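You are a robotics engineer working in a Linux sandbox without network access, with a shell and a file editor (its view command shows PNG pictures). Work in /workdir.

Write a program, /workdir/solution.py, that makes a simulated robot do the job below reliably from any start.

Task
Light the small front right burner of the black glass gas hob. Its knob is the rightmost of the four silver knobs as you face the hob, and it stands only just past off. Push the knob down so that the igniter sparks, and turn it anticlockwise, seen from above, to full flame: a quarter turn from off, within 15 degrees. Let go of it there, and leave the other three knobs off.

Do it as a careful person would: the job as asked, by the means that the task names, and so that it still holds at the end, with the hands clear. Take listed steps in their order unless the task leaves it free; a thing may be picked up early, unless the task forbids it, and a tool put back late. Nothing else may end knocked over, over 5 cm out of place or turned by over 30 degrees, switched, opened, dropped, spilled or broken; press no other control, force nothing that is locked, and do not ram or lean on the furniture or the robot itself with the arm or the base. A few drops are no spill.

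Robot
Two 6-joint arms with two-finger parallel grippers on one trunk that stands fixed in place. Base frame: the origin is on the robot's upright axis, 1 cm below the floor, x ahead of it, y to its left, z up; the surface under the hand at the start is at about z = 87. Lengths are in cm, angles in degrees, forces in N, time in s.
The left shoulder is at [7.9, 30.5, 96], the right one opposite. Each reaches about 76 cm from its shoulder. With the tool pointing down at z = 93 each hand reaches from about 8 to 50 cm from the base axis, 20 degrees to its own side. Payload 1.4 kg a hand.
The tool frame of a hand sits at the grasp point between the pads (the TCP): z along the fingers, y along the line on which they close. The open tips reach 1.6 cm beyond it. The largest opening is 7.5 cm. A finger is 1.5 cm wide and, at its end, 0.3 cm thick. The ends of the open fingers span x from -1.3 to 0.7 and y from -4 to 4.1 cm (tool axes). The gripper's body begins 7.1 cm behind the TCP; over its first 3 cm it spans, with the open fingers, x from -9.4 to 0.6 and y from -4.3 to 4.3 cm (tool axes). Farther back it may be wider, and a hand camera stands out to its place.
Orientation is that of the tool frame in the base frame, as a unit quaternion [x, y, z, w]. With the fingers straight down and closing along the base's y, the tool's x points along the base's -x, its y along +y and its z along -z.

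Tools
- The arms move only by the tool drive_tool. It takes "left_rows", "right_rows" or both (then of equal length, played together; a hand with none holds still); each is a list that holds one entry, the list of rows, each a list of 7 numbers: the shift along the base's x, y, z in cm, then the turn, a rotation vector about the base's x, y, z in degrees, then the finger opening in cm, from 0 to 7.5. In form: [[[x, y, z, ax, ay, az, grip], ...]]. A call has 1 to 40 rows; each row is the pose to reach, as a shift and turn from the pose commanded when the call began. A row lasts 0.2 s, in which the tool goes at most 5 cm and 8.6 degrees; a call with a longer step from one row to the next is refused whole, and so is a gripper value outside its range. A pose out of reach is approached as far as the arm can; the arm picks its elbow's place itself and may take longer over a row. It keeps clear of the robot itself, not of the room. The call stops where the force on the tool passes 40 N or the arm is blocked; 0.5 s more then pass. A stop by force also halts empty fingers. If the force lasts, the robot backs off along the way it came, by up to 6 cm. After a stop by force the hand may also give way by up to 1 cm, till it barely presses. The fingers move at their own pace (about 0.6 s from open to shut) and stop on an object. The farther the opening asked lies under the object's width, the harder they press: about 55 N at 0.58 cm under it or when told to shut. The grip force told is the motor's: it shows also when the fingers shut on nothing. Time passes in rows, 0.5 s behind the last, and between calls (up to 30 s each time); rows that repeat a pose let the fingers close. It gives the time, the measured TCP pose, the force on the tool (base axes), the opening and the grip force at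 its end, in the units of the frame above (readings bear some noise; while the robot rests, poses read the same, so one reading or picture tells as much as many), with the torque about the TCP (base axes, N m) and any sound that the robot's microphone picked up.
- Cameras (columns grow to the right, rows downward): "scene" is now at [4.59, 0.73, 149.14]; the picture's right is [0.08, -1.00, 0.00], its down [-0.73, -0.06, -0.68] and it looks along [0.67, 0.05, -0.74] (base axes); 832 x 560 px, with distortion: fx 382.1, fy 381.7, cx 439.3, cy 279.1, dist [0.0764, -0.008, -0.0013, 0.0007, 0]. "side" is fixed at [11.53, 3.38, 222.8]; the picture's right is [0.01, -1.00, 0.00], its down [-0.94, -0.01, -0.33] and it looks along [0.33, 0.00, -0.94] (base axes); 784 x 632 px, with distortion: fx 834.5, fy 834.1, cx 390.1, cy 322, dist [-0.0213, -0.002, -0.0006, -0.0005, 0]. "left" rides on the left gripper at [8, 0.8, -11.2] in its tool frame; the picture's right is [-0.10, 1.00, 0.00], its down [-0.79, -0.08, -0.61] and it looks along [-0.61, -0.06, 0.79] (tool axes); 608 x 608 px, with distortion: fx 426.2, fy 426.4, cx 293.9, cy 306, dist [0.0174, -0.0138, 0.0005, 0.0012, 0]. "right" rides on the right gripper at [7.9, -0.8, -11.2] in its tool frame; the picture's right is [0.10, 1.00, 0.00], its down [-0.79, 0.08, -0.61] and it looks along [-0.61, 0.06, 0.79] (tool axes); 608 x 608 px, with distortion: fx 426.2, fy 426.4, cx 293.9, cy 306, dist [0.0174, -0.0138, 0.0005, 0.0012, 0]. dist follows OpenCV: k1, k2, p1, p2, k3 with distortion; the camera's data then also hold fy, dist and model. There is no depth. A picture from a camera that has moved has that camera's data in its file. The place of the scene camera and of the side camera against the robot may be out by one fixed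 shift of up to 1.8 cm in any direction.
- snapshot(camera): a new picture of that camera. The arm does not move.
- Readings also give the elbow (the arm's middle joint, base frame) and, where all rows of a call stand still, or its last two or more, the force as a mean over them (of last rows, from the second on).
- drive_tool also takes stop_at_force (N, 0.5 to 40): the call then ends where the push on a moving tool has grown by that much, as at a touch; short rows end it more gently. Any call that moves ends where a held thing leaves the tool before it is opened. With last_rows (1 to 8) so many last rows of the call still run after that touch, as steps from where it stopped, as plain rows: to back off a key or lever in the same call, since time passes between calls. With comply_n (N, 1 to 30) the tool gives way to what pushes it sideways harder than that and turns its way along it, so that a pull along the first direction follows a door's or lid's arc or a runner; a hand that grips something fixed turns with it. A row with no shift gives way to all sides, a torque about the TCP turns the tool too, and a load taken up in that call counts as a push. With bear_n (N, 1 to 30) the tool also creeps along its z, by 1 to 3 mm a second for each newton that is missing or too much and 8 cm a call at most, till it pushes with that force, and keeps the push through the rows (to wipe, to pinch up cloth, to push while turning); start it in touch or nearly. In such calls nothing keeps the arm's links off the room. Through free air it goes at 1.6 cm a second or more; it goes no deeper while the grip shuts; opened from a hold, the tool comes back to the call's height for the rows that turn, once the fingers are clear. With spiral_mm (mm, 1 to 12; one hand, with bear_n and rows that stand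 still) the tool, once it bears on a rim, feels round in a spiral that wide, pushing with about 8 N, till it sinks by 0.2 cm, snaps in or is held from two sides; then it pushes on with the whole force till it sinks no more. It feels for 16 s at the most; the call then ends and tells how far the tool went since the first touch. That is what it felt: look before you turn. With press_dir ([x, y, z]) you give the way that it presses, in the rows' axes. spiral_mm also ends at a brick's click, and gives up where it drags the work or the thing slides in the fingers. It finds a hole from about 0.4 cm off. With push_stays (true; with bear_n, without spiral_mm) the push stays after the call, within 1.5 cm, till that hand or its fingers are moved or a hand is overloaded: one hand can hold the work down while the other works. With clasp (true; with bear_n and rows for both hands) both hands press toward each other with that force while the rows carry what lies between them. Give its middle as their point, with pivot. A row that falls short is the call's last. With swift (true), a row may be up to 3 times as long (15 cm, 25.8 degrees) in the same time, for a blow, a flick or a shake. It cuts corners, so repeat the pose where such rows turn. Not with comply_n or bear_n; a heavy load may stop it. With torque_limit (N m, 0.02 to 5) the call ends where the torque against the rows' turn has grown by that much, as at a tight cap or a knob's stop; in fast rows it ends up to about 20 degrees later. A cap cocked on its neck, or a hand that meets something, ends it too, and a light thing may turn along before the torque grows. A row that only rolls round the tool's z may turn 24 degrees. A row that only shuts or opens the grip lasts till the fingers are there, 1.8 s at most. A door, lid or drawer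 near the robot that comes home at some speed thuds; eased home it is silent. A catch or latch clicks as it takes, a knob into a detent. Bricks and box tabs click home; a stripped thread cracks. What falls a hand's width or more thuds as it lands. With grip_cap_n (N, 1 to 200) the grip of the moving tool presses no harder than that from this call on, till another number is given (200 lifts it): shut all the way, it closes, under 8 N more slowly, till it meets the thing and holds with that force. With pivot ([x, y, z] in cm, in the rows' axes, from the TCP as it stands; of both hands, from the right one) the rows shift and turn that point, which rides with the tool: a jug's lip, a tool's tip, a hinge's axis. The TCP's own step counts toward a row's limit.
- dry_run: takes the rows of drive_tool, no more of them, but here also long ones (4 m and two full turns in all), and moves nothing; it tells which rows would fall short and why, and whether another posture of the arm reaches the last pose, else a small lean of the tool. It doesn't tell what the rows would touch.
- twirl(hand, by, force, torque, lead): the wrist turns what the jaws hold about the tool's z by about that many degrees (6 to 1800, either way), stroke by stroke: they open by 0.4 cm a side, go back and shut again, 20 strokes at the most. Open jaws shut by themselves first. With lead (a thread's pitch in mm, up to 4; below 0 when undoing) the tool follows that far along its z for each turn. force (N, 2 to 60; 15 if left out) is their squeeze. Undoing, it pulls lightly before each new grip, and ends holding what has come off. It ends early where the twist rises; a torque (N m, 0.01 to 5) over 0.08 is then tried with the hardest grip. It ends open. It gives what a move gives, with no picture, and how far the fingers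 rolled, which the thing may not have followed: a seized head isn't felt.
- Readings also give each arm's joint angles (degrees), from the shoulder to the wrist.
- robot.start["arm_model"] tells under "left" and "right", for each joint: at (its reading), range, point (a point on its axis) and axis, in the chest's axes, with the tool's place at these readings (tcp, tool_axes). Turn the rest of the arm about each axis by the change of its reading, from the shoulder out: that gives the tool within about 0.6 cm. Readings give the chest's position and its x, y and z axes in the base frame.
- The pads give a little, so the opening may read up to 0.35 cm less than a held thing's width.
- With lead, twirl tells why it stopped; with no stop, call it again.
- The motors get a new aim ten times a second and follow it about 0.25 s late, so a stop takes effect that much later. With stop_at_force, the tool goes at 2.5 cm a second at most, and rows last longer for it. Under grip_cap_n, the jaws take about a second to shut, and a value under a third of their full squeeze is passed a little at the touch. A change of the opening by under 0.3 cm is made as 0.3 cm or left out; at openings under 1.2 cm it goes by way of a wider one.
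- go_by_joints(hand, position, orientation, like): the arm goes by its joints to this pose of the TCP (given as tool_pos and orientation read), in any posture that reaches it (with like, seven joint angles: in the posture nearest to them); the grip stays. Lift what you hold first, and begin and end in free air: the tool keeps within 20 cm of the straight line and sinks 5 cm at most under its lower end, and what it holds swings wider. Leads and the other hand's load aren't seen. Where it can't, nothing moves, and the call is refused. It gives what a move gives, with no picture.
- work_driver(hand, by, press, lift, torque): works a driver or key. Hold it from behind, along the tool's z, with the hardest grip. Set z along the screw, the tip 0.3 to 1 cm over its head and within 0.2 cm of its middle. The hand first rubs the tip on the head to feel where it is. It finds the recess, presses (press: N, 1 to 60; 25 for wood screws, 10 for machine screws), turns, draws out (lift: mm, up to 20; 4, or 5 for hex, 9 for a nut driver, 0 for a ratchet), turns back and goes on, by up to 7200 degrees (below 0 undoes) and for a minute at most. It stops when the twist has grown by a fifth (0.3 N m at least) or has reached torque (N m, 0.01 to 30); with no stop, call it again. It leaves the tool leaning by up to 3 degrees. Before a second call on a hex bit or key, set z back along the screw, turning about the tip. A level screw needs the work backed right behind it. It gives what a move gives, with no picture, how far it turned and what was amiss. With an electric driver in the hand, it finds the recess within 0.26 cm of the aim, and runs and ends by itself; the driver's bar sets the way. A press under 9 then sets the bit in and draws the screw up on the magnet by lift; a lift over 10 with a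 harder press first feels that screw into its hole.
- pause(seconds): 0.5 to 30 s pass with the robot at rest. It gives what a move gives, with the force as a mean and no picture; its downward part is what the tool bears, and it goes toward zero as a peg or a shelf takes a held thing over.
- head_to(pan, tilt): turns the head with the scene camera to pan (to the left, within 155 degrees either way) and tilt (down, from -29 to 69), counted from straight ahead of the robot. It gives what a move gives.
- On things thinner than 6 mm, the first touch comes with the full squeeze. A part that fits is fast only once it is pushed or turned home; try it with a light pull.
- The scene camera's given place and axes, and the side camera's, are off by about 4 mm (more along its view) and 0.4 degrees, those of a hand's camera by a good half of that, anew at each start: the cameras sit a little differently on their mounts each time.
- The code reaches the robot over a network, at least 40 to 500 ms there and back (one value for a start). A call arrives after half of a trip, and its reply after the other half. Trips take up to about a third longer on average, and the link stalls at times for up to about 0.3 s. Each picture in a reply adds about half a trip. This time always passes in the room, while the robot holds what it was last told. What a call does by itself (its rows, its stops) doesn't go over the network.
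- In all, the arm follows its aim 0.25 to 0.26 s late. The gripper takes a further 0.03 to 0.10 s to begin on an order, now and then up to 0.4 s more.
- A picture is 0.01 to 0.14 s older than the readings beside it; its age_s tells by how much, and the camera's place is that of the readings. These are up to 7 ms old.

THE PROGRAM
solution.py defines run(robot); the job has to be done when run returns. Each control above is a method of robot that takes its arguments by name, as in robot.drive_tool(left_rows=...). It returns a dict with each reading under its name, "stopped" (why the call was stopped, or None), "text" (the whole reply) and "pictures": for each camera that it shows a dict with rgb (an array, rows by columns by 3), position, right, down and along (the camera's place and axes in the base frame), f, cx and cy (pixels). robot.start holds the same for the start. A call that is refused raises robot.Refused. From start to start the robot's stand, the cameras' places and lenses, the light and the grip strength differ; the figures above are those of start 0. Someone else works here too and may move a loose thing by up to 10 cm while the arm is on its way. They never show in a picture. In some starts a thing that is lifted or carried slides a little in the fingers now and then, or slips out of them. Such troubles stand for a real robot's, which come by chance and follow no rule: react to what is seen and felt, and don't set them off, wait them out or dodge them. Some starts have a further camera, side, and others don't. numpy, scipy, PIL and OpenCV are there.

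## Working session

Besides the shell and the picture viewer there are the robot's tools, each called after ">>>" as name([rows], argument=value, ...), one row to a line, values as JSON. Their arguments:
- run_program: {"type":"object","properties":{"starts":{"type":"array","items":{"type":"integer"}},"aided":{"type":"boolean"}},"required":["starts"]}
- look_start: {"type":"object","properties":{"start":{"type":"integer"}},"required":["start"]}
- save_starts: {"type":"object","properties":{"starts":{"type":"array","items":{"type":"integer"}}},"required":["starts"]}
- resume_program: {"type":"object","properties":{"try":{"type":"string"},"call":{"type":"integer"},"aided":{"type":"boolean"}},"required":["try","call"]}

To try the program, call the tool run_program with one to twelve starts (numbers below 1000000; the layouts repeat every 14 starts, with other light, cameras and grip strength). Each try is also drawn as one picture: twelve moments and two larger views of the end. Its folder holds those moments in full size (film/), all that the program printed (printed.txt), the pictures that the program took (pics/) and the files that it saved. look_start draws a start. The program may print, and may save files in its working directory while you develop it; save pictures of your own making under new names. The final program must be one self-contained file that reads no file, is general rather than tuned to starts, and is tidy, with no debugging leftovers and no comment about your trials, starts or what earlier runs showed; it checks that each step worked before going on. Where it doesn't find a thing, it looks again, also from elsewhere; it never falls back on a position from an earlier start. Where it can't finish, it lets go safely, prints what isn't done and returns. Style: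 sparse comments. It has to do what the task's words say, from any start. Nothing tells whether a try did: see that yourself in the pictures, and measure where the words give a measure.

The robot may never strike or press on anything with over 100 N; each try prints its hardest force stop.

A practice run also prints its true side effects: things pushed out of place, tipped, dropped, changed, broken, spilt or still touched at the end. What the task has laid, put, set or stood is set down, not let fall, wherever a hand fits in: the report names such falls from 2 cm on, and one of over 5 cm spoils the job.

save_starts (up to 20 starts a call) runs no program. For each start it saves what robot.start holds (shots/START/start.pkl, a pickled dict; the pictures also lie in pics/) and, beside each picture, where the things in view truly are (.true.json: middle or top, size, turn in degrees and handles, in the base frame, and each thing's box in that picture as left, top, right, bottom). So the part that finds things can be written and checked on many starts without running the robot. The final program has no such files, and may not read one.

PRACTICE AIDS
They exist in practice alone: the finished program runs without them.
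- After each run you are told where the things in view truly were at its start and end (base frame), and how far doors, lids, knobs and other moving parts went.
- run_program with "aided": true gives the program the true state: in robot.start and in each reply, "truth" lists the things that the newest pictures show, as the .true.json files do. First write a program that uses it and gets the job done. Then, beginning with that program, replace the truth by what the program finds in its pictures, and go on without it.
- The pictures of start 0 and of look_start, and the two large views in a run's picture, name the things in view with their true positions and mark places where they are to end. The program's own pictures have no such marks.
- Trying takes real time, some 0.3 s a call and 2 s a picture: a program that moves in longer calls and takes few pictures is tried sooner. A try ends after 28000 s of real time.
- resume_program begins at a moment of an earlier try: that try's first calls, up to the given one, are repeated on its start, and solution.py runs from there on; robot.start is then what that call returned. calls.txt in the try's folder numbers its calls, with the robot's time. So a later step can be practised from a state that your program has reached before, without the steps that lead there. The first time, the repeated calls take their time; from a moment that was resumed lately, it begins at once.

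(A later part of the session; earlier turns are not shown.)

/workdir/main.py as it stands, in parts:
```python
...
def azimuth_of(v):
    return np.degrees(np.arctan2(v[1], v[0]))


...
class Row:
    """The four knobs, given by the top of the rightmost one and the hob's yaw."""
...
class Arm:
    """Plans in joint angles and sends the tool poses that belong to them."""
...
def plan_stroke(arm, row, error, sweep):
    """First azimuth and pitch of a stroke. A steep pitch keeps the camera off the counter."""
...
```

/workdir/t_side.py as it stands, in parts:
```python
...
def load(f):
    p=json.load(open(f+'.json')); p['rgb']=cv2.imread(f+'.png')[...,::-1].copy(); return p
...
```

```bash
cd /workdir && cut -c1-220 runs/007_start5/log.txt; for s in 1 2 3 4 7; do echo == $s; grep -v "^       [rl]" runs/007_start$s/log.txt | grep -v plan_stroke| cut -c1-150; done; ls runs/007_start5/pics
```

```text
   find_row [[71.67, 5.6, 95.11], 2.45]
   plan_stroke [14.46, 14.0]
   plan_stroke [-9.55, 16.5]
       r 6.5 [ 52.18 -16.19 106.77] [16.5 35.8 -0.4] q [16.8  9.1 89.3 27.4 90.2 -0.2] lag [-0.3  1.  -0.9  0.8  0.2 -0.2] F [1.5 0.3 0. ] g 7.51 [('small', 12.0), ('small top', -0.0)] 
       r 12.6 [ 65.14   4.4  103.92] [  34.1   37.5 -104.8] q [  33.7   58.8   26.5   42.2   89.7 -105. ] lag [-0.2 -0.9  0.5 -0.4 -0.  -0. ] F [-3.8 -3.8 -1. ] g 7.51 [('small', 12.0), ('small top', -0.0)] 
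       r 18.6 [ 51.9  -15.93 106.6 ] [17.  35.9 -0.3] q [17.1  8.7 90.2 27.  90.  -0.3] lag [ 0.   0.6 -0.   0.4 -0.  -0.3] F [ 0.  -0.1 -1.7] g 7.51 [('small', 12.0), ('small top', -0.0)] 
* read_knobs [] [[12.77, 2.23, 0.74], [-0.2, -1.35, -0.93, 0.25, 5.65, -1.06]]  
   plan_stroke None
== 1
   find_row [[72.12, 5.85, 96.37], 5.03]
* read_knobs [] [[11.61, 0.74, 0.74, None], [-0.8, -0.85, -1.48, 1.55, 5.4, -1.55]]  
   mount_shift [-0.21, 0.01, 0.09]
   match_side [[0.91, -0.22, -1.52, 3.85, 4.3, 0.15], 0.6]
   match_side [[0.89, -0.18, -1.64, 3.88, 4.04, 0.74], 0.54]
   match_side [[0.88, -0.13, -1.64, 3.79, 3.44, 1.77], 0.56]
* reach_over_knob [27.13] True [[0.0, 0.0, 0.0, 8.88, -0.7, 0.0], 0.31, 2.84] 
* take_knob [] True [[0.0, 0.0, 0.0, -0.45, 0.1, 0.0], 0.3, 2.88] 
* stroke [27.13] 26.14  15.5
   match_side [[0.71, -0.52, -1.6, 3.72, 4.62, -0.08], 0.6]
   match_side [[0.75, -0.54, -1.62, 3.89, 3.86, -0.07], 0.55]
   match_side [[0.75, -0.51, -1.65, 3.88, 3.67, 0.56], 0.56]
* reach_over_knob [27.12] True [[0.0, 0.0, 0.0, 8.25, 0.66, 0.0], 0.39, 2.84] 
* take_knob [] True [[0.0, 0.0, 0.0, -0.26, 0.43, 0.0], 0.31, 2.91] 
* stroke [27.12] 25.69  15.5
   match_side [[0.71, -0.49, -1.63, 3.78, 4.43, -0.2], 0.6]
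   match_side [[0.71, -0.44, -1.65, 4.02, 3.71, -0.83], 0.56]
   match_side [[0.83, -0.38, -1.64, 3.89, 3.41, 0.34], 0.56]
* reach_over_knob [27.56] True [[0.0, 0.0, 0.0, 9.33, 0.2, 0.0], 0.31, 2.6] 
* take_knob [] True [[0.0, 0.0, 0.0, -0.41, 0.27, 0.0], 0.21, 2.58] 
* stroke [27.56] 26.2  15.5
* read_knobs [] [[87.71, 0.76, 0.76, None], [-0.77, -0.89, -1.46, 1.54, 5.61, -1.53]]  
   flame_seen True
== 2
   find_row [[71.03, 0.16, 96.36], 6.44]
* read_knobs [] [[12.77, 2.23, 2.23, 0.76], [0.14, 0.55, 1.07, -1.57, 0.03, 1.18]]  
   mount_shift [-0.08, 0.12, -0.48]
   match_side [[0.13, 0.36, 0.33, -2.11, -0.31, 0.63], 0.6]
   match_side [[0.05, 0.5, 0.25, -2.14, -0.26, 0.68], 0.61]
   match_side [[0.03, 0.58, 0.25, -2.14, -0.47, 0.79], 0.58]
* reach_over_knob [26.74] True [[0.0, 0.0, 0.0, 7.87, 0.58, 0.0], 0.33, 3.73] 
* take_knob [] True [[0.0, 0.0, 0.0, 0.25, -0.2, 0.0], 0.22, 3.76] 
* stroke [26.74] 26.66  12.9
   match_side [[0.19, 0.32, 0.32, -2.08, -0.3, 0.88], 0.58]
   match_side [[0.15, 0.3, 0.28, -2.1, -0.33, 0.46], 0.63]
   match_side [[0.16, 0.28, 0.24, -2.09, -0.46, 0.41], 0.59]
* reach_over_knob [26.28] True [[0.0, 0.0, 0.0, 8.61, -0.19, 0.0], 0.22, 3.79] 
* take_knob [] True [[0.0, 0.0, 0.0, 0.53, -0.18, 0.0], 0.03, 3.66] 
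* stroke [26.28] 26.04  12.9
   match_side [[0.18, 0.33, 0.33, -2.06, -0.28, 0.78], 0.6]
   match_side [[0.1, 0.37, 0.27, -2.11, -0.3, 0.57], 0.63]
   match_side [[0.06, 0.5, 0.24, -2.12, -0.41, 0.72], 0.59]
* reach_over_knob [25.53] True [[0.0, 0.0, 0.0, 8.63, 0.58, 0.0], 0.3, 3.83] 
* take_knob [] True [[-0.0, -0.0, -0.0, -0.1, -0.12, -0.0], -0.2, 3.35] 
* stroke [25.53] 25.53  12.9
* read_knobs [] [[87.77, 2.23, 2.23, 2.23], [0.2, 0.54, 1.09, -1.57, 0.15, 1.17]]  
   flame_seen True
== 3
   find_row [[73.67, -2.29, 95.06], 6.69]
* read_knobs [] [[13.11, 0.74, -0.76], [-0.93, -0.85, -1.43, -2.06, 2.53, -0.7]]  
   mount_shift [0.18, -0.11, -0.31]
   match_side [[-0.57, -0.54, -1.8, -1.56, 2.13, 0.37], 0.57]
   match_side [[-0.96, -0.28, -1.95, -1.56, 1.48, -0.23], 0.58]
   match_side [[-1.15, -0.36, -2.01, -1.28, 1.17, -0.7], 0.55]
* reach_over_knob [26.63] True [[0.0, 0.0, 0.0, 8.01, 0.8, 0.0], 0.42, 2.08] 
* take_knob [] False [[0.0, 0.0, 0.0, 1.67, -0.21, 0.0], 0.24, 1.88] 
   match_side [[-0.62, -0.4, -1.81, -1.5, 1.97, -0.1], 0.6]
   match_side [[-0.88, -0.47, -1.96, -1.45, 1.34, -0.43], 0.56]
   match_side [[-1.12, -0.49, -2.02, -1.33, 1.12, -0.64], 0.54]
* reach_over_knob [26.63] True [[0.0, 0.0, 0.0, 8.05, 0.39, 0.0], 0.35, 2.05] 
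* take_knob [] True [[0.0, 0.0, 0.0, 0.8, -0.21, 0.0], 0.17, 1.91] 
* stroke [26.63] 26.39  10.3
   match_side [[-0.67, -0.48, -1.83, -1.55, 1.87, -0.25], 0.61]
   match_side [[-0.87, -0.6, -1.96, -1.46, 1.53, -0.78], 0.58]
   match_side [[-0.98, -0.63, -2.02, -1.37, 1.13, -0.79], 0.54]
* reach_over_knob [26.25] True [[0.0, 0.0, 0.0, 7.84, -0.19, 0.0], 0.32, 2.09] 
* take_knob [] True [[0.0, 0.0, 0.0, 0.03, -0.39, 0.0], -0.15, 1.55] 
* stroke [26.25] 26.12  10.3
   match_side [[-0.62, -0.49, -1.86, -1.51, 1.81, -0.22], 0.62]
   match_side [[-0.86, -0.55, -1.95, -1.47, 1.17, -0.32], 0.57]
   match_side [[-1.08, -0.51, -2.05, -1.4, 1.18, -0.51], 0.53]
* reach_over_knob [25.38] True [[0.0, 0.0, 0.0, 7.19, 0.46, 0.0], 0.3, 2.05] 
* take_knob [] True [[-0.0, -0.0, -0.0, -0.12, -0.1, -0.0], 0.27, 2.06] 
* stroke [25.38] 25.54  10.3
* read_knobs [] [[87.77, 0.76, None], [-0.99, -0.88, -1.53, -1.84, 2.44, -0.56]]  
   flame_seen True
== 4
   find_row [[69.97, 5.86, 95.3], 0.92]
* read_knobs [] [[12.77, 2.23, 0.74], [-0.19, 0.46, -0.38, -2.44, 2.36, 2.51]]  
   mount_shift [0.19, -0.06, -0.05]
   match_side [[0.07, 0.39, -0.56, -3.72, 1.64, 2.76], 0.65]
   match_side [[0.08, 0.34, -0.64, -3.87, 1.27, 2.59], 0.58]
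   match_side [[-0.01, 0.29, -0.69, -3.81, 1.22, 2.2], 0.53]
* reach_over_knob [26.74] True [[0.0, 0.0, 0.0, 8.08, -0.36, 0.0], 0.31, 3.12] 
* take_knob [] True [[0.0, 0.0, 0.0, -0.32, 0.09, 0.0], 0.03, 2.79] 
* stroke [26.74] 26.05  10.3
   match_side [[0.13, 0.37, -0.61, -3.74, 1.34, 3.22], 0.62]
   match_side [[0.04, 0.39, -0.66, -3.86, 1.38, 2.44], 0.6]
   match_side [[-0.09, 0.42, -0.66, -3.76, 1.26, 2.0], 0.56]
* reach_over_knob [26.59] True [[0.0, 0.0, 0.0, 8.25, 0.24, 0.0], 0.51, 3.23] 
* take_knob [] True [[0.0, 0.0, 0.0, -0.43, 0.11, 0.0], 0.17, 2.89] 
* stroke [26.59] 26.14  10.3
   match_side [[0.03, 0.39, -0.61, -3.76, 1.28, 2.59], 0.64]
   match_side [[0.03, 0.35, -0.63, -3.87, 1.27, 1.92], 0.6]
   match_side [[-0.06, 0.39, -0.68, -3.85, 1.09, 1.99], 0.55]
* reach_over_knob [26.04] True [[0.0, 0.0, 0.0, 9.22, -0.05, 0.0], 0.42, 3.15] 
* take_knob [] True [[0.0, 0.0, 0.0, -1.77, 0.4, 0.0], -0.09, 2.69] 
* stroke [26.04] 25.54  10.3
* read_knobs [] [[89.26, 2.29, 2.29, 2.29], [-0.13, 0.4, -0.34, -2.28, 2.51, 2.65]]  
   flame_seen True
== 7
   find_row [[69.64, -0.28, 96.99], -1.71]
* read_knobs [] [[13.11, 2.29, 2.23, None], [0.05, 0.58, 0.5, -2.11, 2.15, 0.66]]  
   mount_shift [0.05, 0.12, -0.2]
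   match_side [[0.94, 0.89, 0.02, -1.95, 1.08, 1.66], 0.55]
   match_side [[0.21, 0.82, 0.08, -2.21, 1.29, 0.6], 0.64]
   match_side [[0.11, 0.99, 0.03, -2.15, 1.45, 0.46], 0.61]
* reach_over_knob [26.63] True [[0.0, 0.0, 0.0, 8.86, 1.48, 0.0], 0.27, 4.23] 
* take_knob [] True [[0.0, 0.0, 0.0, -0.45, 0.26, 0.0], 0.03, 3.94] 
* stroke [26.63] 26.7  15.5
   match_side [[0.84, 0.79, 0.04, -1.97, 0.85, 1.85], 0.56]
   match_side [[0.31, 0.71, 0.07, -2.19, 1.27, 0.41], 0.64]
   match_side [[0.16, 0.94, 0.03, -2.18, 1.39, 0.4], 0.59]
* reach_over_knob [26.1] True [[0.0, 0.0, 0.0, 8.29, 1.18, 0.0], 0.43, 4.26] 
* take_knob [] True [[0.0, 0.0, 0.0, 0.46, -0.2, 0.0], 0.34, 4.29] 
* stroke [26.1] 26.16  15.5
   match_side [[0.71, 0.75, 0.07, -1.96, 1.02, 1.68], 0.56]
   match_side [[0.25, 0.73, 0.06, -2.19, 1.26, 0.33], 0.66]
   match_side [[0.14, 0.97, 0.04, -2.15, 1.43, 0.55], 0.6]
* reach_over_knob [25.03] True [[0.0, 0.0, 0.0, 8.9, 1.33, 0.0], 0.26, 4.35] 
* take_knob [] True [[0.0, 0.0, 0.0, 0.09, 0.21, 0.0], 0.13, 4.21] 
* stroke [25.03] 24.9  15.5
* read_knobs [] [[87.77, 2.29, 2.29, None], [0.05, 0.58, 0.51, -2.06, 2.07, 0.7]]  
   flame_seen True
000_left.json
000_left.png
000_right.json
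000_right.png
000_scene.json
000_scene.png
000_side.json
000_side.png
003_scene.json
003_scene.png
007_right.json
007_right.png
```

```bash
cd /workdir && cat > t_reach.py <<'E'
import pickle,json,glob,numpy as np
from main import *
class R:
    class Refused(Exception): pass
for s in range(14):
    st=pickle.load(open(f'shots/{s}/start.pkl','rb'))
    r=R(); r.start=st
    T={}
    for f in glob.glob(f'shots/{s}/pics/*.true.json'):
        j=json.load(open(f))
        for t in (j if isinstance(j,list) else j.get('things',j)): T[t['name']]=t
    k=np.array(T['small burner knob']['middle'] if 'middle' in T['small burner knob'] else T['small burner knob']['centre']); w=np.array(T['wok burner knob'].get('middle',T['wok burner knob'].get('centre')))
    row=Row(k+[0,0,1.2],azimuth_of(w-k)-90)
    out=[]
    for side in('right','left'):
        a=Arm(r,side)
        out.append([side[0],round(np.linalg.norm(row.top-a.points[0]),1)]+[(lambda p:None if p is None else float(p[1]))(plan_stroke(a,row,np.zeros(6),sw)) for sw in (27,20,14)])
    print(s,row.top.round(1),round(row.yaw,1),out)
E
python3 t_reach.py
```

```text
0 [69.7  4.6 96.1] 1.6 [['r', np.float64(72.6), 20.0, 20.5, 21.0], ['l', np.float64(68.7), 20.0, 23.0, 24.0]]
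1 [72.4  6.6 96. ] 4.4 [['r', np.float64(75.9), None, None, None], ['l', np.float64(70.5), 14.5, 19.0, 21.5]]
2 [71.  -0.5 95.7] 6.6 [['r', np.float64(71.5), 22.5, 23.0, 23.5], ['l', np.float64(71.9), None, None, 14.0]]
3 [74.8 -2.  96.1] 6.9 [['r', np.float64(74.4), 15.0, 16.0, 16.5], ['l', np.float64(76.0), None, None, None]]
4 [70.6  4.9 94.5] 1.3 [['r', np.float64(73.5), 18.5, 19.0, 19.5], ['l', np.float64(69.3), 19.5, 23.0, 24.0]]
5 [71.9  5.7 94.6] 2.8 [['r', np.float64(75.0), 13.5, 14.5, 15.0], ['l', np.float64(70.3), 16.5, 20.5, 22.5]]
6 [72.6 -1.3 94.9] -6.0 [['r', np.float64(72.6), 20.5, 21.0, 21.5], ['l', np.float64(73.7), None, 12.0, 15.5]]
7 [69.8 -1.3 95.9] -1.9 [['r', np.float64(70.0), 24.0, 24.0, 24.0], ['l', np.float64(71.2), 12.0, 17.0, 20.0]]
8 [71. -4. 95.] -4.4 [['r', np.float64(70.1), 24.0, 24.0, 24.0], ['l', np.float64(73.4), None, None, 14.0]]
9 [68.8 -0.2 95.3] 0.6 [['r', np.float64(69.6), 24.0, 24.0, 24.0], ['l', np.float64(69.8), 15.5, 20.0, 22.5]]
10 [71.1 -5.1 94.1] -3.1 [['r', np.float64(69.7), 24.0, 24.0, 24.0], ['l', np.float64(74.0), None, None, None]]
11 [71.2 -5.1 94.5] -4.1 [['r', np.float64(69.9), 24.0, 24.0, 24.0], ['l', np.float64(74.1), None, None, None]]
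12 [70.5 -0.3 94.3] 0.0 [['r', np.float64(71.0), 24.0, 24.0, 24.0], ['l', np.float64(71.3), None, 17.0, 20.0]]
13 [70.7  1.4 94.4] 1.3 [['r', np.float64(72.0), 22.0, 22.5, 23.0], ['l', np.float64(70.8), 13.5, 18.5, 21.0]]
```

View /workdir/runs/007_start1/film.png

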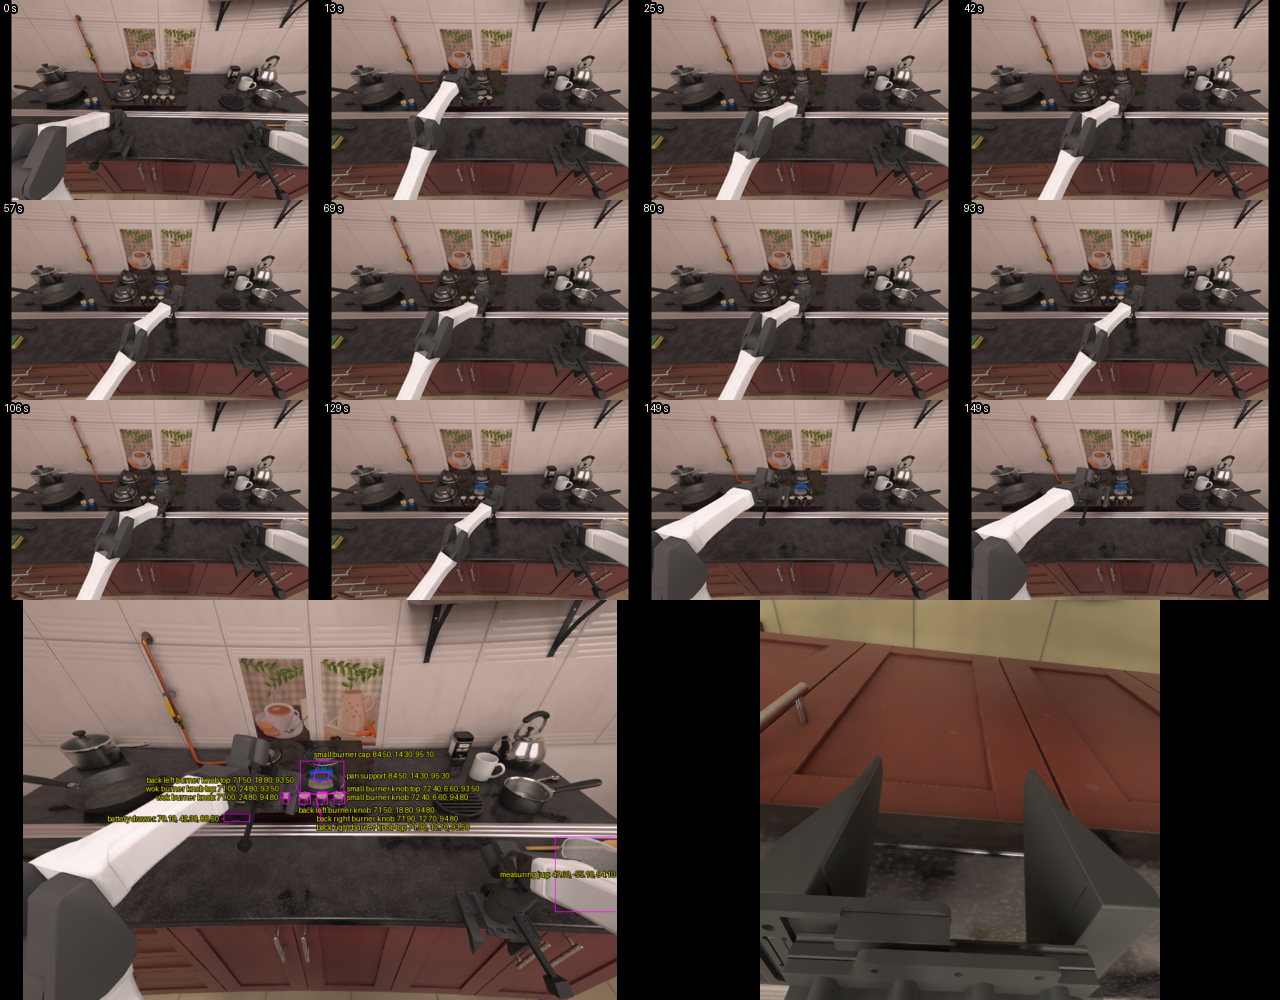

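```bash
cd /workdir && grep -n -i -B1 -A2 "stop\|short\|reach" runs/003_start0/printed.txt runs/004_start0/printed.txt | cut -c1-420 | head -60; grep -h "\['[a-zA-Z]" runs/007*/log.txt | grep -o "\] \['.*" | sort | uniq -c
```

```text
runs/003_start0/printed.txt-18-right_elbow: [9.91, -30.01, 122.27]
runs/003_start0/printed.txt:19:right hand out of reach, approached as far as the arm can: row 6 (row 6: joint 4 at its end (1 is at the shoulder); short by 1.2 cm and 0.0 degrees)
runs/003_start0/printed.txt-20-right joints allow a turn about the tool's z of: [110.0, -110.0]
runs/003_start0/printed.txt-21-chest position: [0.02, 0.02, 96.0]
--
runs/003_start0/printed.txt-23-head pan, tilt: [4.5, 47.5]
runs/003_start0/printed.txt:24:['stopped', 'text', 'clock', 'left_tool_pos', 'left_orientation', 'left_ft_force', 'left_torque', 'left_grip_width', 'left_grasp_force', 'left_joint angles', 'left_elbow', 'right_tool_pos', 'right_orientation', 'right_ft_force', 'right_torque', 'right_grip_width', 'right_grasp_force', 'right_joint angles', 'right_elbow', 'right hand out of reach, approached as far as the arm can', "righ
runs/003_start0/printed.txt-25- left t 3.6 cmd [ 29.24  37.78 104.47] [63.4 89.5 63.4] read [ 29.07  37.66 103.53] [45.  89.2 45. ] F [-4.1, -1.6, -3.4] T [0.0, -0.03, 0.07] g 7.52 0.0 q [-15.4   3.4  88.4  87.5  90.4 -15.3] None {}
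runs/003_start0/printed.txt-26-clock: 4.8
--
runs/003_start0/printed.txt-48- left t 13.0 cmd [ 64.7   9.1 103.1] [ -26.   47. -115.] read [ 64.72   9.3  102.67] [ -26.2   46.3 -114.9] F [-11.3, 3.3, -4.2] T [-0.01, -0.13, -0.03] g 7.52 0.1 q [ 13.2  43.9  51.1  42.   81.  105.4] None {}
runs/003_start0/printed.txt:49:['stopped', 'text', 'taken', 'truth', 'pictures'] taken
runs/003_start0/printed.txt-50- left t 14.8 cmd [ 53.7  12.6 108.1] [ -26.   45. -115.] read [ 53.96  12.46 106.66] [ -25.5   45.9 -114.9] F [4.8, -1.6, 0.9] T [0.02, -0.02, 0.06] g 7.52 0.1 q [ 12.4  14.7  86.4  35.6  80.8 105.4] None {}
runs/003_start0/printed.txt-51- left t 18.8 cmd [ 47.7  14.6 108.1] [-26.  45.  -0.] read [ 47.89  14.54 106.96] [-26.   45.2  -0.4] F [3.5, -0.3, 1.5] T [-0.08, 0.05, 0.0] g 7.52 0.0 q [18.8  9.1 83.1 43.3 85.  -4.7] None {}
     15 ] ['heard: click']
      1 ] ['heard: click, click']
      2 ] ['heard: click, click, click']
```

```bash
cd /workdir && cut -c1-230 runs/007_start3/log.txt | sed -n 8,62p
```

```text
   plan_stroke [8.96, 16.0]
       r 21.9 [ 68.5   -4.03 100.87] [9.5 8.7 2.1] q [ 26.3  44.6  72.8 -18.4 106.5   4.7] lag [-0.1 -0.9  0.8  0.4 -0.3 -0.2] F [-6.2 -3.6  0.2] g 5.6 [('small', 12.0), ('small top', -0.0)] 
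   mount_shift [0.18, -0.11, -0.31]
   match_side [[-0.57, -0.54, -1.8, -1.56, 2.13, 0.37], 0.57]
   plan_stroke [8.96, 18.0]
       r 26.4 [ 73.59  -1.83 100.23] [9.4 7.1 3.4] q [ 26.   61.4  44.7  -8.7 106.4   5.5] lag [ 0.1 -1.2  1.2 -1.   0.1 -0.5] F [-9.3 -4.3 -0.3] g 5.6 [('small', 12.0), ('small top', -0.0)] 
   match_side [[-0.96, -0.28, -1.95, -1.56, 1.48, -0.23], 0.58]
   plan_stroke [8.96, 16.5]
       r 30.4 [75.47 -1.23 99.66] [9.9 6.5 3.6] q [ 25.6  72.5  24.7  -0.3 105.6   5.4] lag [ 0.3 -0.6  0.3 -0.1  0.4 -0.1] F [-9.8 -4.7 -0.8] g 5.6 [('small', 12.0), ('small top', -0.0)] 
   match_side [[-1.15, -0.36, -2.01, -1.28, 1.17, -0.7], 0.55]
* reach_over_knob [26.63] True [[0.0, 0.0, 0.0, 8.01, 0.8, 0.0], 0.42, 2.08] 
       r 33.9 [75.54 -1.34 99.45] [9.8 6.7 3.5] q [ 25.5  72.9  24.2  -0.1 105.7   5.5] lag [ 0.2 -0.2 -0.2  0.1 -0.4  0. ] F [2.4 2.1 0.7] g 5.6 [('small', 12.0), ('small top', -0.0)] 
       r 35.9 [74.81 -1.97 96.15] [ 8.7 12.9  1.6] q [ 25.4  72.9  25.9   4.6 106.3   5.5] lag [ 0.1 -0.2  1.5 -1.2 -0.1  0. ] F [-2.1 -0.1 -1.4] g 5.6 [('small', 12.0), ('small top', -0.0)] 
       r 37.0 [74.94 -1.92 97.54] [ 8.9 11.7  2.1] q [ 25.4  72.9  24.    5.3 106.3   5.5] lag [ 0.1 -0.2 -0.4  0.3 -0.1  0. ] F [-6.1 -3.  -0.4] g 5.6 [('small', 12.0), ('small top', -0.0)] 
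       r 38.4 [74.55 -2.1  95.43] [ 8.6 14.9  1. ] q [ 25.4  73.3  25.2   7.  106.1   5.4] lag [ 0.1  0.2  0.8 -0.6  0.1 -0.1] F [5.3 3.  0.1] g 5.6 [('small', 12.0), ('small top', -0.0)] 
       r 39.7 [74.86 -1.9  97.17] [ 9.  12.1  1.9] q [ 25.4  72.9  24.4   5.2 106.1   5.4] lag [ 0.1 -0.2 -0.   0.3  0.1 -0.1] F [-5.8 -1.4 -0.4] g 5.6 [('small', 12.0), ('small top', -0.0)] 
* take_knob [] False [[0.0, 0.0, 0.0, 1.67, -0.21, 0.0], 0.24, 1.88] 
       r 41.9 [ 75.76  -1.51 101.91] [9.2 3.4 4.5] q [ 25.4  71.9  23.8  -2.2 106.1   5.5] lag [ 0.1  1.3 -0.6  0.9  0.1  0. ] F [ 0.7  0.8 -1.5] g 5.6 [('small', 12.0), ('small top', -0.0)] 
       r 44.2 [ 67.57  -5.08 102.6 ] [9.4 3.  4.6] q [ 25.7  40.4  81.5 -28.9 106.3   5.5] lag [-0.2  0.8 -0.5  0.7 -0.3  0. ] F [8.2 3.4 0.3] g 5.6 [('small', 12.0), ('small top', -0.0)] 
   plan_stroke [8.96, 15.5]
       r 45.5 [ 68.91  -4.31 102.61] [10.3  5.4  3.7] q [ 25.6  43.8  73.1 -21.3 105.3   5.2] lag [-0.1 -1.3  1.  -0.7  0.1  0.2] F [-6.5 -3.   0. ] g 5.6 [('small', 12.0), ('small top', -0.0)] 
   match_side [[-0.62, -0.4, -1.81, -1.5, 1.97, -0.1], 0.6]
   plan_stroke [8.96, 18.0]
       r 50.1 [ 73.73  -1.98 100.21] [10.1  7.3  3.7] q [ 25.6  61.5  44.4  -8.4 105.4   5.7] lag [-0.1 -1.   0.8 -0.8 -0.2 -0.1] F [-10.9  -5.8  -1.1] g 5.6 [('small', 12.0), ('small top', -0.0)] 
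   match_side [[-0.88, -0.47, -1.96, -1.45, 1.34, -0.43], 0.56]
   plan_stroke [8.96, 16.5]
       r 54.1 [75.53 -1.21 99.68] [10.1  6.5  3.7] q [ 25.5  73.   23.6   0.1 105.4   5.5] lag [ 0.  -0.3 -0.2 -0.4  0.2  0.1] F [-8.3 -3.7 -0.6] g 5.6 [('small', 12.0), ('small top', -0.0)] 
   match_side [[-1.12, -0.49, -2.02, -1.33, 1.12, -0.64], 0.54]
* reach_over_knob [26.63] True [[0.0, 0.0, 0.0, 8.05, 0.39, 0.0], 0.35, 2.05] 
       r 58.4 [74.63 -1.65 96.07] [ 9.7 13.8  1.7] q [ 25.5  73.5  24.3   6.5 105.4   5.5] lag [ 0.   0.2  0.5 -0.5 -0.1  0.1] F [ 9.4  4.5 -1.5] g 5.6 [('small', 12.0), ('small top', -0.0)] 
       r 59.6 [74.69 -1.86 96.4 ] [ 8.9 13.3  1.6] q [ 25.5  73.3  24.2   6.3 106.    5.6] lag [ 0.   0.   0.4  0.3 -0.3  0.2] F [-9.2 -4.2 -0.9] g 5.6 [('small', 12.0), ('small top', -0.0)] 
       r 61.3 [74.76 -1.82 96.83] [ 9.  13.   1.7] q [ 25.5  73.9  22.5   7.2 106.1   5.5] lag [ 0.   0.6 -1.3  1.2 -0.2  0.1] F [0.4 1.2 0.8] g 3.71 [('small', 12.1), ('small top', -0.0)] 
* take_knob [] True [[0.0, 0.0, 0.0, 0.8, -0.21, 0.0], 0.17, 1.91] 
       r 62.9 [74.76 -1.72 96.74] [ 9.  13.1  1.7] q [ 25.6  74.7  20.9   8.  106.    5.5] lag [ 0.1 -0.2 -2.2 -1.1  0.2 -0. ] F [4.5 2.9 1.1] g 3.71 [('small', 12.1), ('small top', -0.0)] 
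       r 64.4 [74.78 -1.7  96.61] [ 9.3 13.2  1.6] q [ 25.6  74.9  20.7   8.2 105.9   5.5] lag [ 0.1 -1.1 -3.  -2.9  0.4 -0.1] F [2.7 1.3 4.4] g 3.71 [('small', 12.1), ('small top', 0.03)] 
       r 66.0 [74.72 -1.71 96.34] [ 9.2 13.6  1.6] q [ 25.6  74.7  21.4   7.9 105.8   5.5] lag [ 0.1 -2.3 -3.  -5.1  0.6 -0.1] F [3.3 1.7 6.7] g 3.71 [('small', 12.1), ('small top', 0.17)] ['heard: click, click']
       r 68.1 [74.69 -1.73 95.9 ] [ 9.4 14.   1.6] q [ 25.5  74.6  22.3   7.6 105.7   5.5] lag [ 0.  -4.7 -3.4 -9.6  1.1 -0.2] F [-5.2 -1.2  9.3] g 3.71 [('small', 12.0), ('small top', 0.28)] ['heard: click']
       r 72.1 [74.87 -1.82 96.05] [34.5 13.8  0.6] q [19.1 76.4 18.5  9.4 75.1 -3. ] lag [ 0.4 -4.3 -4.3 -9.2 -0.1 -0.4] F [-3.8 -0.3  9.5] g 3.71 [('small', 37.4), ('small top', 0.3)] 
       r 74.8 [74.95 -1.96 96.84] [35.1 12.9  0.6] q [18.8 76.2 18.   9.2 74.1 -3.2] lag [ 0.1  0.9 -1.6  0.5  0.6 -0.9] F [-2.3  0.  -0.4] g 3.71 [('small', 38.2), ('small top', -0.0)] 
       r 76.6 [74.89 -1.88 96.98] [35.3 12.9  1.2] q [18.8 76.5 17.   9.9 74.1 -2.5] lag [ 0.1  1.2 -2.6  1.2  0.6 -0.2] F [-1.6  0.2 -0.1] g 5.31 [('small', 38.2), ('small top', -0.0)] 
       r 78.7 [ 75.62  -1.58 102.98] [35.   3.5 -1.3] q [18.8 73.6 17.8  2.2 73.8 -2.4] lag [ 0.1  0.8 -1.8  1.5  0.3 -0.1] F [-1.7  0.6  0.1] g 5.31 [('small', 38.2), ('small top', -0.0)] 
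       r 81.1 [ 67.51  -4.78 102.31] [35.   4.1 -1.2] q [ 18.3  40.8  80.4 -27.   73.4  -2.4] lag [ 0.2  1.  -0.9  1.   0.5 -0.1] F [ 9.2  3.2 -1. ] g 5.31 [('small', 38.2), ('small top', -0.0)] 
* stroke [26.63] 26.39  10.3
   plan_stroke [9.14, 15.5]
       r 82.9 [ 69.07  -4.25 102.2 ] [10.4  5.9  3.3] q [ 25.5  44.5  72.5 -20.9 104.9   4.9] lag [-0.3 -0.7  0.5 -0.4 -0.3 -0.2] F [-8.1 -4.4 -1.9] g 5.6 [('small', 38.2), ('small top', -0.0)] 
   match_side [[-0.67, -0.48, -1.83, -1.55, 1.87, -0.25], 0.61]
   plan_stroke [9.14, 17.5]
       r 87.3 [ 73.74  -2.05 100.27] [10.3  6.9  3.4] q [ 25.5  61.2  45.3  -9.5 105.2   5.2] lag [-0.1 -1.2  1.3 -1.1 -0.1 -0.4] F [-7.5 -4.7 -0.6] g 5.6 [('small', 38.2), ('small top', -0.0)] 
   match_side [[-0.87, -0.6, -1.96, -1.46, 1.53, -0.78], 0.58]
   plan_stroke [9.14, 16.5]
       r 91.4 [75.44 -1.24 99.62] [10.5  6.8  3.4] q [ 25.5  72.3  24.9  -0.2 104.9   5.2] lag [ 0.  -0.8  0.5  0.1  0.2  0. ] F [-9.6 -4.1 -0.6] g 5.6 [('small', 38.2), ('small top', -0.0)] 
   match_side [[-0.98, -0.63, -2.02, -1.37, 1.13, -0.79], 0.54]
* reach_over_knob [26.25] True [[0.0, 0.0, 0.0, 7.84, -0.19, 0.0], 0.32, 2.09] 
       r 95.8 [74.66 -1.48 96.66] [10.5 13.3  1.7] q [ 25.5  73.8  22.9   7.1 104.7   5.2] lag [ 0.   0.7 -1.5  1.1  0.1  0. ] F [ 0.1  0.6 -0.4] g 5.6 [('small', 38.2), ('small top', -0.0)] 
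       r 96.9 [74.61 -1.65 95.58] [10.1 14.4  1.4] q [ 25.5  74.   23.9   6.9 105.    5.2] lag [ 0.   0.9 -0.5  0.5 -0.1  0. ] F [ 7.2  3.9 -0.8] g 5.6 [('small', 38.2), ('small top', -0.0)] 
```

```bash
cd /workdir && sed -n 1,32p runs/006_start0/calls.txt | cut -c1-160; cat > solution.py <<'E'
import numpy as np
def show(tag,r):
    k=[(x['name'],x['now']) for x in r.get('truth',[]) if 'small burner knob' in x['name']]
    extra=[l for l in r['text'].split('\n') if not l.startswith(('left_','right_','chest','head','clock','right joints allow','left joints allow'))]
    print(tag,r['clock'],r['right_tool_pos'],r['right_ft_force'],r['right_joint angles'],r['right_grip_width'],r['stopped'],k,extra)
def run(robot):
    show('start',robot.start)
    show('stop',robot.drive_tool(right_rows=[[[0,0,-0.5*i,0,0,0,0] for i in range(1,12)]],stop_at_force=1.5))
    show('zero',robot.drive_tool(right_rows=[[[0,0,0,0,0,0,0]]*3]))
    for k in range(3):
        show('up',robot.drive_tool(right_rows=[[[0,0,0.5*i,0,0,0,0] for i in (1,2,3,4,4,4)]]))
E
```

```text
1 1.2 s head_to
2 2.2 s pause
3 2.3 s snapshot
4 6.4 s drive_tool
5 12.4 s drive_tool
6 12.5 s snapshot
7 18.1 s drive_tool
8 20.8 s drive_tool
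9 21.9 s pause
10 22.0 s snapshot
11 24.9 s drive_tool
12 26.0 s pause
13 26.1 s snapshot
14 28.5 s drive_tool
15 29.6 s pause
16 29.7 s snapshot
17 31.5 s drive_tool
18 33.3 s drive_tool
19 34.9 s drive_tool
20 36.3 s drive_tool
21 37.7 s drive_tool
22 39.3 s drive_tool
23 41.3 s drive_tool
24 45.1 s drive_tool
25 47.8 s drive_tool
26 49.4 s drive_tool
27 51.4 s drive_tool
28 53.3 s drive_tool
29 55.0 s drive_tool
30 56.1 s pause
31 56.1 s snapshot
32 58.8 s drive_tool
```

>>> resume_program(try="006_start0", call=23, aided=true)

```text
start 0: the program ran to its end; ended at 47 s after 5 calls; force stops 0; side effects: knob fr is still touched; picture: runs/008_start0/film.png
truly, at the start (base frame, cm): small burner knob middle [69.7, 4.6, 94.9], turned to 12.0 degrees (shut 0.0, open 180.0); measuring jug middle [42.0, -55.9, 94.2], turned -88.0 degrees; left middle cupboard door middle [34.4, 34.2, 49.7], turned to 0.0 degrees (shut 0.0, open 108.0); left right cupboard door middle [36.3, -35.1, 49.7], turned to 0.0 degrees (shut 0.0, open 108.0); battery drawer middle [69.2, 40.3, 88.6], slid to 0.0 (shut 0.0, open 8.2); wok burner knob top middle [69.2, 22.9, 93.6], slid to -0.0 (shut 0.0, open 0.3); wok burner knob middle [69.2, 22.9, 94.9], turned to 0.0 degrees (shut 0.0, open 180.0)
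truly, at the end (base frame, cm): small burner knob middle [69.7, 4.6, 94.9], turned to 12.1 degrees (shut 0.0, open 180.0); small burner knob top middle [69.7, 4.6, 93.6], slid to -0.0 (shut 0.0, open 0.3); back right burner knob middle [69.6, 10.7, 94.9], turned to 0.0 degrees (shut 0.0, open 180.0); back right burner knob top middle [69.6, 10.7, 93.6], slid to -0.0 (shut 0.0, open 0.3); back left burner knob middle [69.4, 16.8, 94.9], turned to 0.0 degrees (shut 0.0, open 180.0); back left burner knob top middle [69.4, 16.8, 93.6], slid to -0.0 (shut 0.0, open 0.3); small burner cap middle [82.1, 11.7, 95.4], turned -88.0 degrees; pan support middle [82.1, 11.7, 95.4], turned -90.0 degrees; small burner crown middle [82.1, 11.7, 94.6], turned -88.0 degrees; wok burner knob middle [69.2, 22.9, 94.9], turned to 0.0 degrees (shut 0.0, open 180.0); wok burner knob top middle [69.2, 22.9, 93.6], slid to -0.0 (shut 0.0, open 0.3); gas hob middle [90.9, 23.4, 90.9], turned -88.0 degrees; burner cap middle [102.7, 12.4, 95.3], turned -88.0 degrees; pan support middle [102.7, 12.4, 95.4], turned -84.0 degrees; burner crown middle [102.7, 12.4, 94.6], turned -88.0 degrees; wok burner crown middle [77.8, 39.3, 95.4], turned -88.0 degrees
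truly, parts that move: small burner knob turns from 0 (shut) to 180 (open) degrees: 12 at the start, 11.4 to 12.1 on the way, 12.1 at the end; left middle cupboard door turns from 0 (shut) to 108 (open) degrees: 0 at the start, 0 to 0 on the way, 0 at the end; left right cupboard door turns from 0 (shut) to 108 (open) degrees: 0 at the start, 0 to 0 on the way, 0 at the end; battery drawer slides from 0 (shut) to 82 (open) mm: 0 at the start, 0 to 0 on the way, 0 at the end; wok burner knob top slides from 0 (shut) to 3 (open) mm: -0 at the start, -0 to -0 on the way, -0 at the end; wok burner knob turns from 0 (shut) to 180 (open) degrees: 0 at the start, 0 to 0 on the way, 0 at the end; small burner knob top slides from 0 (shut) to 3 (open) mm: -0 at the start, -0 to 3 on the way, -0 at the end; back right burner knob turns from 0 (shut) to 180 (open) degrees: 0 at the start, 0 to 0 on the way, 0 at the end
start 41.3 [70.63, 4.42, 94.47] [-3.4, -1.1, 9.9] [31.5, 74.5, 0.0, 21.6, 13.2, 106.6, 3.7] 3.64 None [('small burner knob', 11.8), ('small burner knob top', 0.3)] ['heard: click']
stop 42.3 [70.73, 4.44, 95.28] [-7.7, -4.3, 0.5] [31.7, 73.6, 0.0, 22.7, 11.9, 107.3, 3.6] 3.64 stopped in row 2 (right hand): the force on the tool changed by as much as was asked; the commanded pose now lies on the row's line, as far along as the tool got [('small burner knob', 11.4), ('small burner knob top', -0.0)] ["stopped in row 2 (right hand): the force on the tool changed by as much as was asked; the commanded pose now lies on the row's line, as far along as the tool got"]
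zero 43.5 [70.73, 4.44, 95.3] [-7.8, -3.9, 0.6] [31.7, 73.6, 0.0, 22.7, 11.9, 107.3, 3.6] 3.64 None [('small burner knob', 11.4), ('small burner knob top', -0.0)] []
up 44.9 [70.58, 4.38, 95.39] [-0.1, 1.3, -0.1] [31.6, 74.9, 0.0, 19.0, 15.1, 106.9, 3.7] 3.64 None [('small burner knob', 11.6), ('small burner knob top', -0.0)] ['right hand out of reach, approached as far as the arm can: row 4 (row 4: the arm is stretched; short by 0.6 cm and 0.0 degrees)']
up 46.1 [70.51, 4.37, 95.07] [1.3, 1.1, -3.2] [31.5, 76.0, 0.0, 17.0, 16.8, 106.3, 3.8] 3.6 None [('small burner knob', 12.0), ('small burner knob top', -0.0)] ['right hand out of reach, approached as far as the arm can: row 3 (row 3: the arm is stretched; short by 0.6 cm and 0.0 degrees)']
up 47.1 [70.48, 4.43, 95.25] [2.5, 1.3, -4.1] [31.5, 75.8, 0.0, 17.0, 16.9, 106.2, 3.7] 3.6 None [('small burner knob', 12.1), ('small burner knob top', -0.0)] ['right hand out of reach, approached as far as the arm can: row 2 (row 2: the arm is stretched; short by 0.6 cm and 0.0 degrees)']
```

```bash
cd /workdir && cat > solution.py <<'E'
import numpy as np
def show(tag,r):
    k=[(x['name'],x['now']) for x in r.get('truth',[]) if 'small burner knob' in x['name']]
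    extra=[l for l in r['text'].split('\n') if not l.startswith(('left_','right_','chest','head','clock','right joints allow','left joints allow'))]
    print(tag,r['clock'],r['right_tool_pos'],r['right_ft_force'],r['right_joint angles'],r['right_grip_width'],r['stopped'],k,extra)
    return r
def run(robot):
    r=show('start',robot.start)
    r=show('stop',robot.drive_tool(right_rows=[[[-0.3*i,0,0,0,0,0,0] for i in range(1,8)]],stop_at_force=1.5))
    try:
        show('joints',robot.go_by_joints(hand='right',position=r['right_tool_pos'],orientation=r['right_orientation'],like=r['right_joint angles']))
    except robot.Refused as e:
        print('refused',e); return
    show('zero',robot.drive_tool(right_rows=[[[0,0,0,0,0,0,0]]*3]))
    show('open',robot.drive_tool(right_rows=[[[0,0,0,0,0,0,5.3]]*4]))
E
```

```text
(no output)
```

>>> resume_program(try="006_start0", call=23, aided=true)

```text
start 0: the program ran to its end; ended at 47 s after 4 calls; force stops 0; side effects: none; picture: runs/009_start0/film.png
truly, at the start (base frame, cm): small burner knob middle [69.7, 4.6, 94.9], turned to 12.0 degrees (shut 0.0, open 180.0); measuring jug middle [42.0, -55.9, 94.2], turned -88.0 degrees; left middle cupboard door middle [34.4, 34.2, 49.7], turned to 0.0 degrees (shut 0.0, open 108.0); left right cupboard door middle [36.3, -35.1, 49.7], turned to 0.0 degrees (shut 0.0, open 108.0); battery drawer middle [69.2, 40.3, 88.6], slid to 0.0 (shut 0.0, open 8.2); wok burner knob top middle [69.2, 22.9, 93.6], slid to -0.0 (shut 0.0, open 0.3); wok burner knob middle [69.2, 22.9, 94.9], turned to 0.0 degrees (shut 0.0, open 180.0)
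truly, at the end (base frame, cm): small burner knob middle [69.7, 4.6, 94.9], turned to 11.8 degrees (shut 0.0, open 180.0); back right burner knob middle [69.6, 10.7, 94.9], turned to 0.0 degrees (shut 0.0, open 180.0); back right burner knob top middle [69.6, 10.7, 93.6], slid to -0.0 (shut 0.0, open 0.3); back left burner knob middle [69.4, 16.8, 94.9], turned to 0.0 degrees (shut 0.0, open 180.0); back left burner knob top middle [69.4, 16.8, 93.6], slid to -0.0 (shut 0.0, open 0.3); small burner cap middle [82.1, 11.7, 95.4], turned -88.0 degrees; pan support middle [82.1, 11.7, 95.4], turned -90.0 degrees; wok burner knob middle [69.2, 22.9, 94.9], turned to 0.0 degrees (shut 0.0, open 180.0); wok burner knob top middle [69.2, 22.9, 93.6], slid to -0.0 (shut 0.0, open 0.3); gas hob middle [90.9, 23.4, 90.9], turned -88.0 degrees; burner cap middle [102.7, 12.4, 95.3], turned -88.0 degrees; pan support middle [102.7, 12.4, 95.4], turned -84.0 degrees; burner crown middle [102.7, 12.4, 94.6], turned -88.0 degrees; wok burner crown middle [77.8, 39.3, 95.4], turned -88.0 degrees; ring-shaped outer burner cap middle [77.8, 39.3, 95.9], turned -88.0 degrees; large pan support middle [77.8, 39.3, 95.6], turned -89.0 degrees
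truly, parts that move: small burner knob turns from 0 (shut) to 180 (open) degrees: 12 at the start, 11.8 to 12 on the way, 11.8 at the end; left middle cupboard door turns from 0 (shut) to 108 (open) degrees: 0 at the start, 0 to 0 on the way, 0 at the end; left right cupboard door turns from 0 (shut) to 108 (open) degrees: 0 at the start, 0 to 0 on the way, 0 at the end; battery drawer slides from 0 (shut) to 82 (open) mm: 0 at the start, 0 to 0 on the way, 0 at the end; wok burner knob top slides from 0 (shut) to 3 (open) mm: -0 at the start, -0 to -0 on the way, -0 at the end; wok burner knob turns from 0 (shut) to 180 (open) degrees: 0 at the start, 0 to 0 on the way, 0 at the end; back right burner knob turns from 0 (shut) to 180 (open) degrees: 0 at the start, 0 to 0 on the way, 0 at the end; back right burner knob top slides from 0 (shut) to 3 (open) mm: -0 at the start, -0 to -0 on the way, -0 at the end
start 41.3 [70.63, 4.42, 94.47] [-3.4, -1.1, 9.9] [31.5, 74.5, 0.0, 21.6, 13.2, 106.6, 3.7] 3.64 None [('small burner knob', 11.8)] ['heard: click']
stop 42.2 [70.8, 4.52, 95.26] [-10.7, -6.3, 0.5] [31.6, 72.5, 0.0, 25.4, 9.6, 106.9, 3.4] 3.64 stopped in row 2 (right hand): the force on the tool changed by as much as was asked; the commanded pose now lies on the row's line, as far along as the tool got [('small burner knob', 11.9)] ["stopped in row 2 (right hand): the force on the tool changed by as much as was asked; the commanded pose now lies on the row's line, as far along as the tool got"]
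joints 43.1 [70.67, 4.68, 95.34] [10.8, 6.1, 0.9] [31.8, 72.8, 0.0, 24.6, 10.2, 107.0, 3.4] 3.64 None [('small burner knob', 11.8)] []
zero 44.3 [70.76, 4.57, 95.28] [4.2, 3.2, 1.0] [31.7, 72.6, 0.0, 25.3, 9.5, 107.0, 3.3] 3.6 None [('small burner knob', 11.8)] []
open 46.7 [70.75, 4.59, 95.29] [0.3, -0.6, -0.2] [31.7, 72.6, 0.0, 25.3, 9.6, 107.0, 3.3] 5.32 None [('small burner knob', 11.8)] []
```

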